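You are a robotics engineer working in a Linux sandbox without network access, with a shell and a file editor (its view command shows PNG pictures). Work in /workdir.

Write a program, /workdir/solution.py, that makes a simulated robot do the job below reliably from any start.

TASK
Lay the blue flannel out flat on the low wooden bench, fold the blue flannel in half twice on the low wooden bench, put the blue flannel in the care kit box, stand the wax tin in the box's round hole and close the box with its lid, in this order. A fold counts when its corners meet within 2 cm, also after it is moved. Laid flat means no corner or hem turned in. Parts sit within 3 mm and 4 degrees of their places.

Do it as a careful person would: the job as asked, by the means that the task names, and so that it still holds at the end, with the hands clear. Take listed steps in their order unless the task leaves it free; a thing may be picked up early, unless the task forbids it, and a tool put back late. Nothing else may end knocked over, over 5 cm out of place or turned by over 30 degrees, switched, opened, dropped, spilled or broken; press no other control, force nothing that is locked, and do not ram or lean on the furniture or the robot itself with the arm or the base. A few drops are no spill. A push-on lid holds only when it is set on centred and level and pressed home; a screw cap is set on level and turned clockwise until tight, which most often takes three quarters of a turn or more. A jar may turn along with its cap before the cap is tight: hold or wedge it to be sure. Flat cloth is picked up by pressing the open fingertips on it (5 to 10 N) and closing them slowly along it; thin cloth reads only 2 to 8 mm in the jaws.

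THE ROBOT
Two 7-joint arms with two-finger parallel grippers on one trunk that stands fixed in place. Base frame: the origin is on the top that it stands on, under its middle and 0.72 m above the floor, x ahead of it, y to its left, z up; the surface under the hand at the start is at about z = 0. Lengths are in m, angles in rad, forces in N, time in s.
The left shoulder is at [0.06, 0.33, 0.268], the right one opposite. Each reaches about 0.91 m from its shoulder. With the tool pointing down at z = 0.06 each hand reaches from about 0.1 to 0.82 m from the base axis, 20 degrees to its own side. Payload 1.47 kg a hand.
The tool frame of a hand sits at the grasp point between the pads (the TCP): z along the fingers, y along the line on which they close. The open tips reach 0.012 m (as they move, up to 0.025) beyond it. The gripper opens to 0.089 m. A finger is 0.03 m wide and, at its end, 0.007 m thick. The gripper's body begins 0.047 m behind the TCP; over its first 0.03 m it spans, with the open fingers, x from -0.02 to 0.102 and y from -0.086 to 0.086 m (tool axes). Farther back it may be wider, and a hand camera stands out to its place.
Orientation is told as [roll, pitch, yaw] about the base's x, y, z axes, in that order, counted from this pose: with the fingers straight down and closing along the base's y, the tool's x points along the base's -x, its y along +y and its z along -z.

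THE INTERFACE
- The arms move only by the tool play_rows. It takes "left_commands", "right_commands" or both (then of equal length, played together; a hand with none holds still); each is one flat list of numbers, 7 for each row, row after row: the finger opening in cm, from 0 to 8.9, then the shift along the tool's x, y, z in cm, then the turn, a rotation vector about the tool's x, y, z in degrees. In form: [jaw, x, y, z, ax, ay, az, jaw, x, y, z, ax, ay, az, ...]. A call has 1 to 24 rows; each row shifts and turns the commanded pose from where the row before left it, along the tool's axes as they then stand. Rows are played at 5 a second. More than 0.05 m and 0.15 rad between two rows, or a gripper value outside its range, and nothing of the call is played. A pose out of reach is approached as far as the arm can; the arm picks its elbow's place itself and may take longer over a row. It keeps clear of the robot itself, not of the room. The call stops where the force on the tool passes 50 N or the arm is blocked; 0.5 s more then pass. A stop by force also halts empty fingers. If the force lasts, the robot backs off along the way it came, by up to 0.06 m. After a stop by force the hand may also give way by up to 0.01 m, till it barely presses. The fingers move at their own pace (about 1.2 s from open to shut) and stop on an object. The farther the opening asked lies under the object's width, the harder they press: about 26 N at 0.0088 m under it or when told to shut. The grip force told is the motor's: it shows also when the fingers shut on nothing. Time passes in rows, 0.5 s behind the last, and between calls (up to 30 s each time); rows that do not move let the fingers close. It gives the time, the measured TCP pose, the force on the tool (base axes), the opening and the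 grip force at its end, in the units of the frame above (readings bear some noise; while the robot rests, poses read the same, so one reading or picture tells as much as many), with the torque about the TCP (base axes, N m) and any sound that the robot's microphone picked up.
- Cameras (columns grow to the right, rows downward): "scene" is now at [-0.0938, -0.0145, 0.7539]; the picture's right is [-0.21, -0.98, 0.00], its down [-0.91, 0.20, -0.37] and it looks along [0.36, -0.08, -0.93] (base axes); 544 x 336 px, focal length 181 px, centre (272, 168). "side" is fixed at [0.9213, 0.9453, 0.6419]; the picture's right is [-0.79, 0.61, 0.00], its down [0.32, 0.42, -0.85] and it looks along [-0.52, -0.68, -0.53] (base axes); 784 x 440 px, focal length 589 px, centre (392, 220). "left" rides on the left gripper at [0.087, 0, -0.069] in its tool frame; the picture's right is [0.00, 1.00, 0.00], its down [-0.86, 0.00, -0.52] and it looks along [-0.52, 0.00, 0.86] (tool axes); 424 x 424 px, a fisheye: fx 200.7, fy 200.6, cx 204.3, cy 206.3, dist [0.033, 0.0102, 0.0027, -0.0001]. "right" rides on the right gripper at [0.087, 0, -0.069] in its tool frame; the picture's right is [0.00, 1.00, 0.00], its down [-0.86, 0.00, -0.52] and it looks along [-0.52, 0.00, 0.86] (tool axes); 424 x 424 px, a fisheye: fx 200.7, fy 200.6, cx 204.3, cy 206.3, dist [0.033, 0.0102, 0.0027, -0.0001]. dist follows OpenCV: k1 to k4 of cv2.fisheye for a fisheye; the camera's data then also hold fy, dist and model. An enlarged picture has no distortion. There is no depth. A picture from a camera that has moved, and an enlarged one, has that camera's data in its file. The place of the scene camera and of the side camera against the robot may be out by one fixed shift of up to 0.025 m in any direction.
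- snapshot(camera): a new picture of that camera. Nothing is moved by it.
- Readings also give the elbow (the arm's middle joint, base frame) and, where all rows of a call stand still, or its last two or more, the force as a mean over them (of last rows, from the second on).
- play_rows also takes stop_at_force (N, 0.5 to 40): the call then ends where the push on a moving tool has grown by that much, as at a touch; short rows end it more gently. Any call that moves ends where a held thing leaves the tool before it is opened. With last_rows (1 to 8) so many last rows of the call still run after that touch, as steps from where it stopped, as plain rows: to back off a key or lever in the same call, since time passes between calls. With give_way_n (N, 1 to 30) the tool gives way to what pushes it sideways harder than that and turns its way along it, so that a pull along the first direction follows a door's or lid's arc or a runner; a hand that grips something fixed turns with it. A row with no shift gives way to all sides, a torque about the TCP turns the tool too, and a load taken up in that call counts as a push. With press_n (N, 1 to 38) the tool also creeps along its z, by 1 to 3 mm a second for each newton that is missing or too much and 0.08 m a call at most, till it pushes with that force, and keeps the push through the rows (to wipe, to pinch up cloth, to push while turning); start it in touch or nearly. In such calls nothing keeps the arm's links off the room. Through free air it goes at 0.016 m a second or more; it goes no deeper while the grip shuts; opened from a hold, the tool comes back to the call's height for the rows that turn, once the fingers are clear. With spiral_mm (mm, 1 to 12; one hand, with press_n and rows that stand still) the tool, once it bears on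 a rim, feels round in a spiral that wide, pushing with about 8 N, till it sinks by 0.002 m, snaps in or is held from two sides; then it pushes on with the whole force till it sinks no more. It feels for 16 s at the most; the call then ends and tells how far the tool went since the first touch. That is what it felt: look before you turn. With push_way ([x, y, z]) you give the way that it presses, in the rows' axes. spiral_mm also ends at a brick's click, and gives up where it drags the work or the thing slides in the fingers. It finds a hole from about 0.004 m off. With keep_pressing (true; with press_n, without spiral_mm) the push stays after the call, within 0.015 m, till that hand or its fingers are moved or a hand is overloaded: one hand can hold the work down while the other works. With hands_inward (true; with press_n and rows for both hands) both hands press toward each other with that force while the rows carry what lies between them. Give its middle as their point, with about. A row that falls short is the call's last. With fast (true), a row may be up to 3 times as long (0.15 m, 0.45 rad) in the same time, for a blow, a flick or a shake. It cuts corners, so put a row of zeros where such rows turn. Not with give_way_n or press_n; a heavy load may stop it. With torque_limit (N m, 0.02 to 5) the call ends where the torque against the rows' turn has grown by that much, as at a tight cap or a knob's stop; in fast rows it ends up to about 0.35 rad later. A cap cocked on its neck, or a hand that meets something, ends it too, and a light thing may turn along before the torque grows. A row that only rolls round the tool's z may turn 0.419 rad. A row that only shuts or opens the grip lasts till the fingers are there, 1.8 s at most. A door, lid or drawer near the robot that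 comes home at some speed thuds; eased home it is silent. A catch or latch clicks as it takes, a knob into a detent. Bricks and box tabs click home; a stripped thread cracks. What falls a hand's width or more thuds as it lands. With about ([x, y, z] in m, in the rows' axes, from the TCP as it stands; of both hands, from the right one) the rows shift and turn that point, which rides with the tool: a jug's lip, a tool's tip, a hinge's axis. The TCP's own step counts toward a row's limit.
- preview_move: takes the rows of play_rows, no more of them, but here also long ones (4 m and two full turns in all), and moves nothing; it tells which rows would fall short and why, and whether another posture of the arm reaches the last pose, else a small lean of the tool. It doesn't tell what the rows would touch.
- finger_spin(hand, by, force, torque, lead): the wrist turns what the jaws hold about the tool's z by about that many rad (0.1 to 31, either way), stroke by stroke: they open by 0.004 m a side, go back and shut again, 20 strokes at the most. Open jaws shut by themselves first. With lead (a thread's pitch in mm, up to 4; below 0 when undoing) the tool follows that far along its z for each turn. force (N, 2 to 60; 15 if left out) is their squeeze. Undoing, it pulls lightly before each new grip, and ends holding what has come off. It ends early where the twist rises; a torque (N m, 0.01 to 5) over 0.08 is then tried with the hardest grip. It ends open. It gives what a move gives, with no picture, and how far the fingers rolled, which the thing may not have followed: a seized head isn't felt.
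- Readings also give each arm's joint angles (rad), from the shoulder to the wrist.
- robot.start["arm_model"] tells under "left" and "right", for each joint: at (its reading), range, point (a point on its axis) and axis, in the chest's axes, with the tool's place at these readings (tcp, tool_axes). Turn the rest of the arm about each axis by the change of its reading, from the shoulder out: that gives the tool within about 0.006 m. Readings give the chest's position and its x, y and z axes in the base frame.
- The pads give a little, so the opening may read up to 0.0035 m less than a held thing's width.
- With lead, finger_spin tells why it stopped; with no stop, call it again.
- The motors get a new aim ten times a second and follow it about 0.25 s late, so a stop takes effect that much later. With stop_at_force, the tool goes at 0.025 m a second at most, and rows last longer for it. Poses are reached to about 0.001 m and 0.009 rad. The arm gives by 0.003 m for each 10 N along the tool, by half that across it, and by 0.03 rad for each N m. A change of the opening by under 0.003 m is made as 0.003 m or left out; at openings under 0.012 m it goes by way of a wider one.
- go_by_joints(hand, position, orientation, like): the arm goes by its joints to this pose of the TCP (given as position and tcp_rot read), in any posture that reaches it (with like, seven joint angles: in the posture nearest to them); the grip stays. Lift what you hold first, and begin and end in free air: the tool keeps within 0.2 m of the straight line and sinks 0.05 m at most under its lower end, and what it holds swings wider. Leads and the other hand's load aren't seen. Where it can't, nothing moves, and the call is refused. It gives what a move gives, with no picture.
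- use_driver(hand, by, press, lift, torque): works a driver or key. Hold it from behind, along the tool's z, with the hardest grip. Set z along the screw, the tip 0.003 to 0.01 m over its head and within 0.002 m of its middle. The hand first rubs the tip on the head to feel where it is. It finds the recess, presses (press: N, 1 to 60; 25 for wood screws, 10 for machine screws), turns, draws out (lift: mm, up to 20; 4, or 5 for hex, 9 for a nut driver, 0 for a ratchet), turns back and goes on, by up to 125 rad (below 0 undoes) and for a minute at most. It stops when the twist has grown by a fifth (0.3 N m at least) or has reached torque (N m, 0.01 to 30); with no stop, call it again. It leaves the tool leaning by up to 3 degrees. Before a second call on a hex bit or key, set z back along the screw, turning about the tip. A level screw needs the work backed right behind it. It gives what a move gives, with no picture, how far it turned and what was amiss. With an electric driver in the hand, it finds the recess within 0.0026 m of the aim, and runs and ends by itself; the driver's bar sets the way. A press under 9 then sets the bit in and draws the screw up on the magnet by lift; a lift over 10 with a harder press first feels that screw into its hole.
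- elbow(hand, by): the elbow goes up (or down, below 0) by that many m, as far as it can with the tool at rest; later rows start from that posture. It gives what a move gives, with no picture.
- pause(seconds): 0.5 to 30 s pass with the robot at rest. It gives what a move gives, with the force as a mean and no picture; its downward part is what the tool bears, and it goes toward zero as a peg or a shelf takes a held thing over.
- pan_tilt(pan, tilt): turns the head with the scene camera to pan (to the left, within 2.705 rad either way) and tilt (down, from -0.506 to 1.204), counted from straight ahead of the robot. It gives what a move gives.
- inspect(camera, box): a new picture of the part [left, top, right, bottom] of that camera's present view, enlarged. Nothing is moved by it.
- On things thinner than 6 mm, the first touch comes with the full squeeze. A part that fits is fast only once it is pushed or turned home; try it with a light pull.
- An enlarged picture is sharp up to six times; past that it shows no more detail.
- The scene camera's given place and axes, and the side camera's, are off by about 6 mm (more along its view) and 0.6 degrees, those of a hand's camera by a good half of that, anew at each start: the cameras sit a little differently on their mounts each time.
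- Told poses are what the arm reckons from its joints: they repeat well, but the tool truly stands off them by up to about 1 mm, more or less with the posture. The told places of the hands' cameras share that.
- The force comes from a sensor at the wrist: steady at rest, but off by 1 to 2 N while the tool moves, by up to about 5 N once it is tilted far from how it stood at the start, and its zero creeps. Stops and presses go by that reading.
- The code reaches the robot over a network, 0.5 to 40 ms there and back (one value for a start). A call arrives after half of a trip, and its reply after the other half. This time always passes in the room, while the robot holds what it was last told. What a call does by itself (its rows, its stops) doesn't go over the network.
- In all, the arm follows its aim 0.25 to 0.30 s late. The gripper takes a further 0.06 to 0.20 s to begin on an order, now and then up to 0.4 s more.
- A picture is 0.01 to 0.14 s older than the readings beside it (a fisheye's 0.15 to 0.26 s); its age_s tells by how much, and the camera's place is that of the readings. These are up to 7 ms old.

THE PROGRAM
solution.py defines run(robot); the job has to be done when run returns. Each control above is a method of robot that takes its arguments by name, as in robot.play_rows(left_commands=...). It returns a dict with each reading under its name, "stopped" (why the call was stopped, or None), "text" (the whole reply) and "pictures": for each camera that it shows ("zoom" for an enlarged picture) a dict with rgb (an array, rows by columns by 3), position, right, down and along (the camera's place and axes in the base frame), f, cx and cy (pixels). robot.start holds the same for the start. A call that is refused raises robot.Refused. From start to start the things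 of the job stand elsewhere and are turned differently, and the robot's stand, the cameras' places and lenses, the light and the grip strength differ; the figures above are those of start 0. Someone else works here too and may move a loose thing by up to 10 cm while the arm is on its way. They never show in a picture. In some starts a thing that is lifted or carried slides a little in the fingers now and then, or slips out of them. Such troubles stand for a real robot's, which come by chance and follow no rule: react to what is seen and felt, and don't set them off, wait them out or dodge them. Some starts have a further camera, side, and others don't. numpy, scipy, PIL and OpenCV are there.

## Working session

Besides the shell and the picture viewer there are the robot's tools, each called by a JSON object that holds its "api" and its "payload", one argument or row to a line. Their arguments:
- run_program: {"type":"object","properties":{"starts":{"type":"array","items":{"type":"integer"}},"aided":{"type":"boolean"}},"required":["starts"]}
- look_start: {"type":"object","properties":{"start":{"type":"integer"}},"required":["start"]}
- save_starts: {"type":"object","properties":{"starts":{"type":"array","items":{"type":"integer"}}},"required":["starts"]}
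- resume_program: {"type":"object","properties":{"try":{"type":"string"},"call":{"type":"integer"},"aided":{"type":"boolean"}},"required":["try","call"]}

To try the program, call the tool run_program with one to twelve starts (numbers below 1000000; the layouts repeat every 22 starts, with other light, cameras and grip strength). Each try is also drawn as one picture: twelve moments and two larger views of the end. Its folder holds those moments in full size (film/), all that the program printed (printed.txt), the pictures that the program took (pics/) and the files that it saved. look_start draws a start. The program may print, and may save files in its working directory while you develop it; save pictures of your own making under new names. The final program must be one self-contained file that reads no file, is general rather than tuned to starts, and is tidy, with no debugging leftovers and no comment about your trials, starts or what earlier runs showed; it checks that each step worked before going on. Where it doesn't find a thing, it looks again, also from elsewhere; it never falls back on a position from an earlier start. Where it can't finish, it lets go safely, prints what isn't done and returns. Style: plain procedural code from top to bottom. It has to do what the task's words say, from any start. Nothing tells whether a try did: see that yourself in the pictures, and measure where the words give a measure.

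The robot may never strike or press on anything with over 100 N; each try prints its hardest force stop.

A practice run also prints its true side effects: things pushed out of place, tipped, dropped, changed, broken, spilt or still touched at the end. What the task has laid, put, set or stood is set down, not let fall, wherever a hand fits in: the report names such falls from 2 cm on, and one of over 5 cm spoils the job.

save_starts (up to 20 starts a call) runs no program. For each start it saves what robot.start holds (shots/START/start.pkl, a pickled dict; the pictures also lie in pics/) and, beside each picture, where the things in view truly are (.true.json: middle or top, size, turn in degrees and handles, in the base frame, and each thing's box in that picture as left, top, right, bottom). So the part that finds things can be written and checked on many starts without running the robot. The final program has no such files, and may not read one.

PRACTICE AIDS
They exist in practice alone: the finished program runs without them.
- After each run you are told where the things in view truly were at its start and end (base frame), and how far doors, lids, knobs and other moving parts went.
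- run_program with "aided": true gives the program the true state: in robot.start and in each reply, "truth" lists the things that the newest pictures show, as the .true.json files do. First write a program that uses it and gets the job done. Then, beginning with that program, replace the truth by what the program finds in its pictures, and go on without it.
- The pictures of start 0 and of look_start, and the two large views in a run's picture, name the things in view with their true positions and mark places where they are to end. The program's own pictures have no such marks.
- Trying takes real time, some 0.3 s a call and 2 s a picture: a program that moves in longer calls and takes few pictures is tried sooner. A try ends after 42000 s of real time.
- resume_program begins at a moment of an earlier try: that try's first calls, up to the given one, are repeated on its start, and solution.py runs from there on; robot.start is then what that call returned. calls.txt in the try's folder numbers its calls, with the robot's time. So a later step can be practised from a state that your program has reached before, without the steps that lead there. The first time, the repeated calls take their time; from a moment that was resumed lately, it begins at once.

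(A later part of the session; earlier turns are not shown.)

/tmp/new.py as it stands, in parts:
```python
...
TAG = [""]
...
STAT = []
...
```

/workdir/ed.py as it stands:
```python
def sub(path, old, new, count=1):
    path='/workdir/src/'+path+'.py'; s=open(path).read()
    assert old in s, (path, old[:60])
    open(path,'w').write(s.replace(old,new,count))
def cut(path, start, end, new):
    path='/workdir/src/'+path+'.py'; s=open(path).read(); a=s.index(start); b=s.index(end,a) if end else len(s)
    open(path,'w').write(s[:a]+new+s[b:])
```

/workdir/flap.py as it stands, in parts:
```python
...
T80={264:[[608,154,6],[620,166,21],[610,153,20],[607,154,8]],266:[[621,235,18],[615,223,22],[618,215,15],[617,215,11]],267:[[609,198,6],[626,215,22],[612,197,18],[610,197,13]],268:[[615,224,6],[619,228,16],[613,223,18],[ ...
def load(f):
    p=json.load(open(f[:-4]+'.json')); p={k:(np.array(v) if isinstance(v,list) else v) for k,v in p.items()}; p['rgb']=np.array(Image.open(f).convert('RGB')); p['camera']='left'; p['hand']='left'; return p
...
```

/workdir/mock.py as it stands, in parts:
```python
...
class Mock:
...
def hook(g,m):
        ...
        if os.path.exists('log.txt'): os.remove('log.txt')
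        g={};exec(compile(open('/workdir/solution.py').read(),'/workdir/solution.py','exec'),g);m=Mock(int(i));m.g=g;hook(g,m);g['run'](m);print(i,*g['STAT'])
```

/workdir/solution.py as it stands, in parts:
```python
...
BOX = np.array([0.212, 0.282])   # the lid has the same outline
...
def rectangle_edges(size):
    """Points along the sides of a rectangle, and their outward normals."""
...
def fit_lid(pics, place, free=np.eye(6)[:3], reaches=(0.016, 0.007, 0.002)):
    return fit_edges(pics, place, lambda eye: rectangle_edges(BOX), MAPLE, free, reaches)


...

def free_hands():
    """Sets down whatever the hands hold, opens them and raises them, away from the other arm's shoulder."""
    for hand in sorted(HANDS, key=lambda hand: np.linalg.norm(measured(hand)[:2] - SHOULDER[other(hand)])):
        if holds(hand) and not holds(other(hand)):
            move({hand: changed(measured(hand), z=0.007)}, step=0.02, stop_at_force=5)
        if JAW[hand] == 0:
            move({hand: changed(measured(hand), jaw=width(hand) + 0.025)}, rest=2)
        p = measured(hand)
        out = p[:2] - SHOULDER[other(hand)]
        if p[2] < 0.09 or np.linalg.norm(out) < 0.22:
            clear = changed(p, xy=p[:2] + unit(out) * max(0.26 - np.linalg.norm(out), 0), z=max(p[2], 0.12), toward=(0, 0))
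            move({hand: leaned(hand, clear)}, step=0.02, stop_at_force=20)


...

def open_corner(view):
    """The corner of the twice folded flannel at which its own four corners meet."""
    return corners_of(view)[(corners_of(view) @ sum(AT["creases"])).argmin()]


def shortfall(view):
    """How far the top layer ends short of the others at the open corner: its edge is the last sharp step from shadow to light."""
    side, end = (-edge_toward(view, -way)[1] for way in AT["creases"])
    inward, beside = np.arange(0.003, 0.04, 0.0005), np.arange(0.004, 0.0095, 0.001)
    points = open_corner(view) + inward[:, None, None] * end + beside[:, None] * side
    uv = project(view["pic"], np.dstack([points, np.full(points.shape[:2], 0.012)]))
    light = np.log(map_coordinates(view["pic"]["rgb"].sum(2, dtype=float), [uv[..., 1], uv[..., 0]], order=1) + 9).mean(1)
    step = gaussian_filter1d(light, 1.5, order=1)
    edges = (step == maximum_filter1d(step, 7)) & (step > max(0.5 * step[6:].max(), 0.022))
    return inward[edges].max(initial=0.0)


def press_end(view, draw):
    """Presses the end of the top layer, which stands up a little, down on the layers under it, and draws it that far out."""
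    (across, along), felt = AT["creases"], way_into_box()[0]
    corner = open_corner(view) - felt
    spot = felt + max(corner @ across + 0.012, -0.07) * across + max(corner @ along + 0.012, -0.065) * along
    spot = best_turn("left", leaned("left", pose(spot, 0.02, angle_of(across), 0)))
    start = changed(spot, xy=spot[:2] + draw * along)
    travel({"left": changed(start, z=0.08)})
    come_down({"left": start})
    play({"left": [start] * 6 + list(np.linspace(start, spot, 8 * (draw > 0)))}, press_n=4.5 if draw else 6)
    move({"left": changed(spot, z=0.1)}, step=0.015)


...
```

```bash
cd /workdir; cat > mock2.py <<'EOF'
import sys,os,numpy as np
from mock import Mock,hook
i,seq=int(sys.argv[1]),[float(x) for x in sys.argv[2:]]
os.makedirs('/tmp/mockb',exist_ok=True);os.chdir('/tmp/mockb')
g={};exec(compile(open('/workdir/solution.py').read(),'/workdir/solution.py','exec'),g);m=Mock(i);m.g=g;hook(g,m)
real,pe,pl,fh=g['shortfall'],g['press_end'],g['play'],g['free_hands']
def sf(view):
    r=real(view); v=np.float64(seq.pop(0)) if seq else r; print('shortfall',round(r,4),'->',v,'t%.0f'%g['ROBOT']['clock']); return v
def press(view,draw):
    def spy(tr,**o):
        if 'press_n' in o: print('  press',o,len(tr['left']),tr['left'][0].round(3),tr['left'][-1].round(3),'corner',g['open_corner'](view).round(3))
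        return pl(tr,**o)
    g['play']=spy
    try: pe(view,draw)
    except BaseException as e: print('  EXC',repr(e)); raise
    finally: g['play']=pl
g['shortfall'],g['press_end']=sf,press
g['run'](m); print('end',m.r['clock'])
EOF
(timeout 280 python3 mock2.py 1 > /tmp/m1.txt 2>&1 & timeout 280 python3 mock2.py 1 0.024 0.017 0.008 > /tmp/m2.txt 2>&1 & timeout 280 python3 mock2.py 4 0.028 0.028 0.018 0.018 > /tmp/m3.txt 2>&1 & wait); tail -n 14 /tmp/m1.txt /tmp/m2.txt /tmp/m3.txt
python3 - <<'EOF'
import ast,re
s=open('/workdir/solution.py').read(); t=ast.parse(s)
names=[n.name for n in t.body if isinstance(n,(ast.FunctionDef,ast.ClassDef))]+[x.id for n in t.body if isinstance(n,ast.Assign) for y in n.targets for x in ast.walk(y) if isinstance(x,ast.Name)]
print('unused',[n for n in names if len(re.findall(r'\b%s\b'%n,s))<2])
print('dups',{n for n in names if names.count(n)>1})
print(re.findall(r'.*(?:open\(|truth|STAT|TAG|log\("|note_|print\().*',s))
import builtins
top=set(names)|{a.asname or a.name for n in t.body if isinstance(n,(ast.Import,ast.ImportFrom)) for a in n.names}|set(dir(builtins))
for f in t.body:
    if isinstance(f,ast.FunctionDef):
        st={x.id for x in ast.walk(f) if isinstance(x,ast.Name) and isinstance(x.ctx,ast.Store)}|{a.arg for a in ast.walk(f) if isinstance(a,ast.arg)}|{x.name for x in ast.walk(f) if isinstance(x,(ast.FunctionDef,ast.ExceptHandler))}
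        ld={x.id for x in ast.walk(f) if isinstance(x,ast.Name) and isinstance(x.ctx,ast.Load)}
        if ld-st-top: print('undefined',f.name,ld-st-top)
        if st-ld-{'_',f.name,None}: print('unread',f.name,st-ld-{'_',f.name,None})
EOF
head -32 solution.py
```

```text
==> /tmp/m1.txt <==
shortfall 0.0 -> 0.0 t207
  press {'press_n': 6} 6 [ 0.626  0.229  0.02  -3.926  0.     0.     0.   ] [ 0.626  0.229  0.02  -3.926  0.     0.     0.   ] corner [0.61  0.229]
Done: the flannel and the tin are in the box and the lid is on.
end 287.1

==> /tmp/m2.txt <==
shortfall 0.0 -> 0.024 t207
  press {'press_n': 4.5} 14 [ 0.643  0.246  0.02  -3.926  0.     0.     0.   ] [ 0.626  0.229  0.02  -3.926  0.     0.     0.   ] corner [0.61  0.229]
shortfall 0.0 -> 0.017 t218
  press {'press_n': 4.5} 14 [ 0.639  0.241  0.02  -3.926  0.     0.     0.   ] [ 0.627  0.229  0.02  -3.926  0.     0.     0.   ] corner [0.61  0.229]
shortfall 0.0 -> 0.008 t230
Done: the flannel and the tin are in the box and the lid is on.
end 302.2

==> /tmp/m3.txt <==
shortfall 0.0 -> 0.028 t206
  press {'press_n': 4.5} 14 [ 0.646  0.249  0.02  -3.927  0.     0.     0.   ] [ 0.627  0.229  0.02  -3.927  0.     0.     0.   ] corner [0.61  0.229]
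shortfall 0.0 -> 0.028 t218
Not done: folding the flannel and putting it in the box, standing the tin in its hole, closing the box (the flannel would not lie as it should).
end 1810.3000000000025
unused []
dups set()
['    long = np.maximum(stats[:, cv2.CC_STAT_WIDTH], stats[:, cv2.CC_STAT_HEIGHT]) > 35', '        least_blue = np.where(point_gaps(points[..., :2], footprint("box")) < 0.004, 0.06, least_blue)', 'def footprint(name):', '    return [footprint("box"), footprint("lid"), rectangle(AT["tin"], 0, (2 * TIN_RADIUS,) * 2), rectangle((0, 0), 0, (0.18, 0.12)),', '    return arm_room(paths, 2 * np.pi), shapes_gap(rectangle(middle + 0.158 * out, angle_of(out), (0.05, 0.17)), footprint("box"))', '                      shapes_gap(rectangle(middle + 0.1 * way, angle_of(way), (0.14, length)), footprint("box")), *room_for_second(middle, way)])', '        z = 0.012 if "box" in AT and point_gaps(AT["flannel"], footprint("box")) < 0 else 0.002', '    lid_gaps = point_gaps(outline, footprint("lid"))', '            elif AT["creases"] or failures > 1 or misses + teased > 4 or spreads > 3 or point_gaps(view["outline"], footprint("box")).min() < -0.02:', '    tin, box = AT["tin"][:2], footprint("box")', '    gap = point_gaps(tin, footprint("box"))', '    if point_gaps(AT["lid"][:2], footprint("box")) > 0.05:', '        print("Done: the flannel and the tin are in the box and the lid is on.")', '        print("Not done: %s (%s)." % (", ".join(undone), reason))', '        print("The hands could not be parked: %s." % trouble)']
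unread fit_lid {'eye'}
from itertools import combinations, permutations, product

import cv2
import numpy as np
from scipy.ndimage import gaussian_filter1d, map_coordinates, maximum_filter1d
from scipy.optimize import least_squares
from scipy.spatial.transform import Rotation as Rot

HALF_PX = 0.5
HANDS = ("left", "right")
SHOULDER = {"left": np.array([0.06, 0.33]), "right": np.array([0.06, -0.33])}
FINGERS_DOWN = np.diag([-1.0, 1.0, -1.0])
TIP = 0.025                      # the shut fingertips lie this far beyond the TCP
OPEN = 0.089
SIDE = 0.295                     # of the square flannel
UNEVEN = 0.0155                  # layers that end farther apart than this are drawn even
ABSENT = 9.0                     # the height, in a plan, of a hand that is not there yet
BOXED = 3                        # the flannel's stage after 0, 1 and 2 folds
PATIENCE = 1800                  # s; after this the flannel isn't laid out again

ROBOT = {}                       # the robot and its newest readings
JAW = {"left": OPEN, "right": OPEN}
AT = {"creases": []}             # where the things were last seen, and how the flannel lies


class Trouble(Exception):
    """A step that could not be finished."""


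class Undone(Exception):
    """The flannel has to be laid out anew."""
```

```bash
cd /workdir; python3 - <<'EOF'
import numpy as np,glob,json
from flap import T80
for n,c in T80.items():
    c=np.array(c,float); d=c[:,None]-c[None]
    print(n,'plan %.1f'%np.linalg.norm(d[...,:2],axis=2).max(),'3D %.1f'%np.linalg.norm(d,axis=2).max())
from PIL import Image, ImageDraw
ns=[264,266,267,268,269,271,273,274,275]
W=Image.new('RGB',(3*640,3*400))
for i,n in enumerate(ns):
    im=Image.open('runs/080_start%d/film.png'%n).convert('RGB').crop((0,600,640,1000)); ImageDraw.Draw(im).text((5,5),str(n),fill=(255,255,255)); W.paste(im,(i%3*640,i//3*400))
W.save('/tmp/a.png')
# low hand-camera pictures = pictures of the held tin or lid; more than one each means a new grasp
for n in ns+[272]:
    fs=sorted(glob.glob('runs/080_start%d/pics/*left.json'%n),key=lambda f:int(f.split('/')[-1].split('_')[0]))
    P=[(int(f.split('/')[-1].split('_')[0]),json.load(open(f))['position']) for f in fs]
    print(n,'held pics',[(k,round(p[2],3)) for k,p in P if p[2]<0.15],'tin looks',sum(0.2<p[2]<0.24 for k,p in P))
EOF
```

```text
264 plan 17.7 3D 22.6
266 plan 20.4 3D 21.6
267 plan 24.1 3D 28.9
268 plan 7.8 3D 12.2
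269 plan 17.2 3D 23.5
271 plan 8.5 3D 16.6
272 plan 22.5 3D 28.2
273 plan 15.6 3D 19.5
274 plan 13.0 3D 15.3
275 plan 13.6 3D 14.9
264 held pics [(231, 0.123), (264, 0.129)] tin looks 3
266 held pics [(320, 0.123), (353, 0.13)] tin looks 3
267 held pics [(297, 0.126), (335, 0.13)] tin looks 3
268 held pics [(204, 0.126), (239, 0.128)] tin looks 3
269 held pics [(369, 0.124), (404, 0.132)] tin looks 5
271 held pics [(233, 0.125), (250, 0.125), (285, 0.132)] tin looks 4
273 held pics [(255, 0.125), (288, 0.131)] tin looks 5
274 held pics [(280, 0.124), (306, 0.125), (323, 0.126), (355, 0.13)] tin looks 5
275 held pics [(265, 0.125), (299, 0.13)] tin looks 5
272 held pics [(234, 0.127)] tin looks 46
```

View /tmp/a.png

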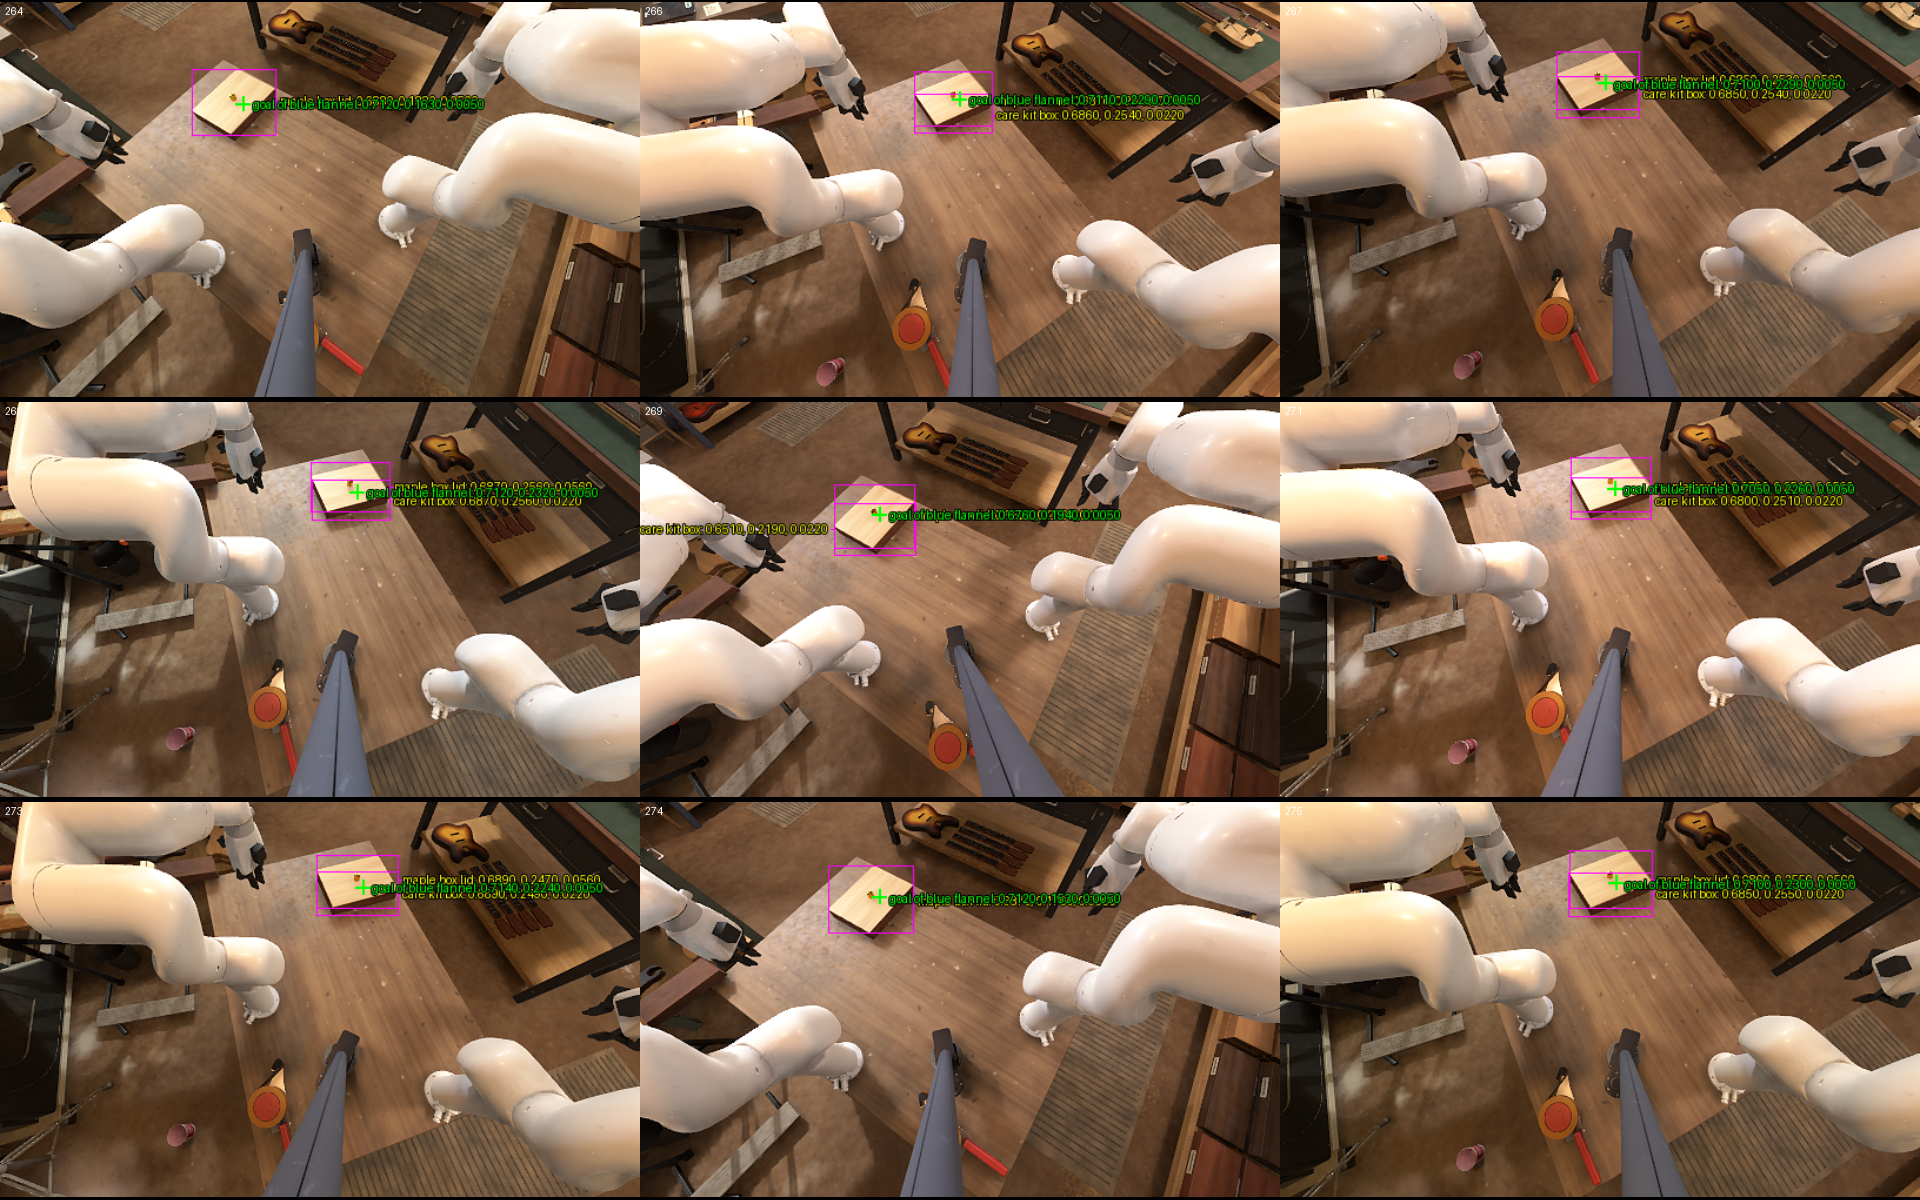

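```bash
cd /workdir; cp solution.py /tmp/solution_new.py; cat > mock3.py <<'EOF'
import sys,os,numpy as np
from mock import Mock,hook
g={};exec(compile(open('/workdir/solution.py').read(),'/workdir/solution.py','exec'),g);m=Mock(4);m.g=g;hook(g,m)
g['PATIENCE']=330
seq=[.028,.028,0.0]
g['shortfall']=lambda v: np.float64(seq.pop(0))
def wrap(n):
    o=g[n]
    def w(*a,**k):
        try: r=o(*a,**k)
        except BaseException as e: print('t%.0f'%g['ROBOT']['clock'],n,repr(e)); raise
        print('t%.0f'%g['ROBOT']['clock'],n,'ok',r if isinstance(r,(bool,str)) else '', m.cloth.mean(0).round(2)); return r
    g[n]=w
for n in 'peel drag_out spread skim lay_out smooth fold_first fold_second into_box even_up'.split(): wrap(n)
g['run'](m)
EOF
timeout 200 python3 mock3.py 2>&1 | tail -30; grep -l "drag out" runs/0[4-7]*/log.txt | while read f; do awk '/STAT/{f=1} f' $f | grep -B1 -A1 -E "s3 |sNone.*z[23][0-9]" | grep -q "drag out" && echo $f; done | head
python3 - <<'EOF'
import glob,json
from PIL import Image, ImageDraw
ns=[269,271,273,274,275]
W=Image.new('RGB',(8*230,5*230))
for j,n in enumerate(ns):
    fs=sorted(glob.glob('runs/080_start%d/pics/*left.json'%n),key=lambda f:int(f.split('/')[-1].split('_')[0]))
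    fs=[f for f in fs if json.load(open(f))['position'][2]<0.24][:8]
    for i,f in enumerate(fs):
        im=Image.open(f[:-4]+'png').convert('RGB').resize((230,230)); ImageDraw.Draw(im).text((5,5),'%d %s'%(n,f.split('/')[-1][:3]),fill=(255,255,0)); W.paste(im,(i*230,j*230))
W.save('/tmp/a.png')
EOF
```

```text
t69 lay_out ok  [0.37 0.14]
t69 spread ok spread [0.37 0.14]
t84 smooth ok  [0.37 0.14]
t150 fold_first ok  [0.42 0.07]
t179 fold_second ok  [0.35 0.05]
t202 into_box ok  [0.71 0.23]
t218 even_up ok  [0.71 0.23]
t220 peel ok False [0.71 0.23]
t228 skim ok  [0.71 0.23]
t241 drag_out ok  [0.71 0.23]
t245 peel ok False [0.71 0.23]
t254 skim ok  [0.71 0.23]
t267 drag_out ok  [0.71 0.23]
t271 peel ok False [0.71 0.23]
t280 skim ok  [0.71 0.23]
t292 drag_out ok  [0.71 0.23]
t297 peel ok False [0.71 0.23]
t305 skim ok  [0.71 0.23]
t318 drag_out ok  [0.71 0.23]
t323 peel ok False [0.71 0.23]
t331 skim ok  [0.71 0.23]
t344 drag_out ok  [0.71 0.23]
Not done: folding the flannel and putting it in the box, standing the tin in its hole, closing the box (the flannel would not lie as it should).
runs/056_start57/log.txt
```

View /tmp/a.png

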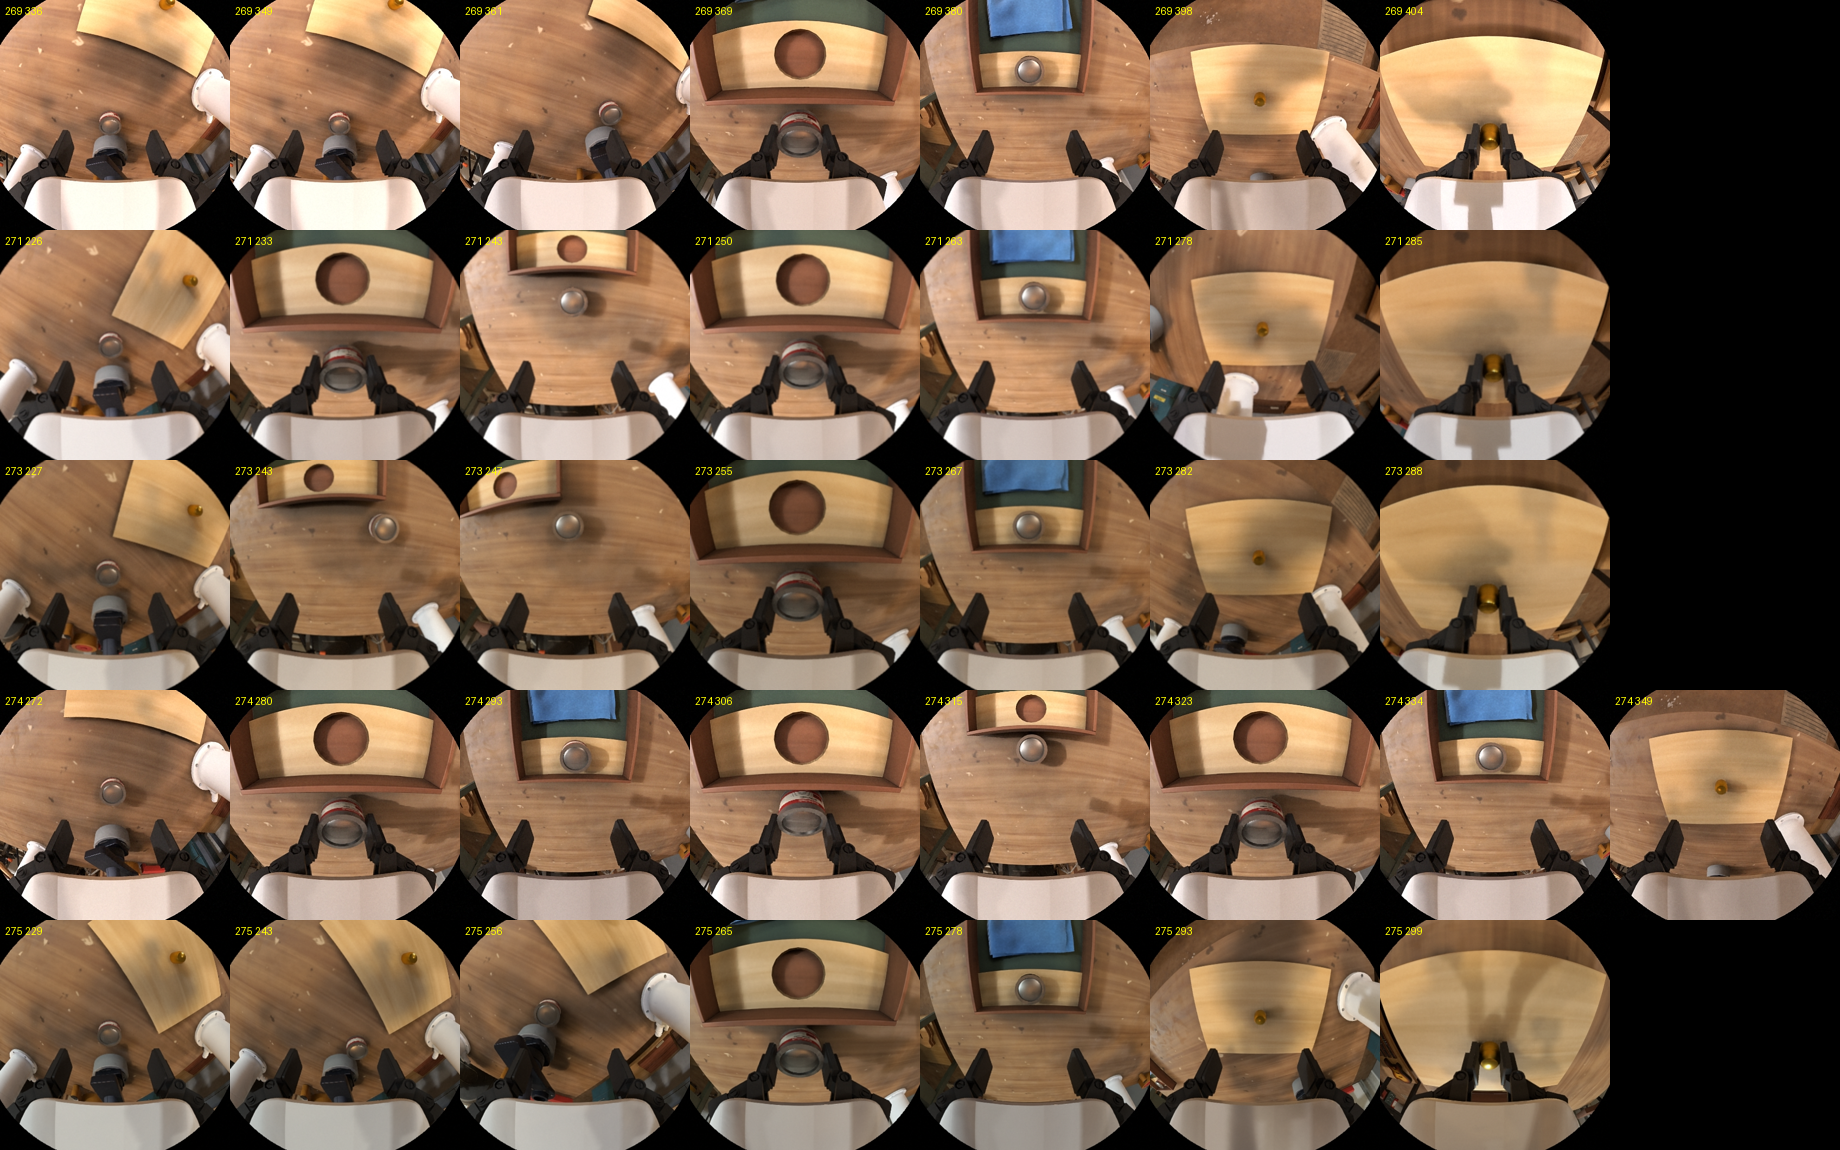

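```bash
cd /workdir; cat > /tmp/e.py <<'EOF'
from ed import *
sub("rigid", "lambda eye: rectangle_edges(BOX)", "lambda _: rectangle_edges(BOX)")
EOF
PYTHONPATH=. python3 /tmp/e.py; python3 build.py tidy 1800; sed -i 's/^PATIENCE = 1800 *#/PATIENCE = 1800                  #/' solution.py; diff /tmp/solution_new.py solution.py; timeout 200 python3 mock2.py 1 0.02 0.006; grep -niE "#.*(trial|start [0-9]|earlier|batch|debug)" solution.py
```

```text
880c880
<     return fit_edges(pics, place, lambda eye: rectangle_edges(BOX), MAPLE, free, reaches)
---
>     return fit_edges(pics, place, lambda _: rectangle_edges(BOX), MAPLE, free, reaches)
shortfall 0.0 -> 0.02 t207
  press {'press_n': 4.5} 14 [ 0.641  0.243  0.02  -3.926  0.     0.     0.   ] [ 0.626  0.229  0.02  -3.926  0.     0.     0.   ] corner [0.61  0.229]
shortfall 0.0 -> 0.006 t218
Done: the flannel and the tin are in the box and the lid is on.
end 290.90000000000003
```

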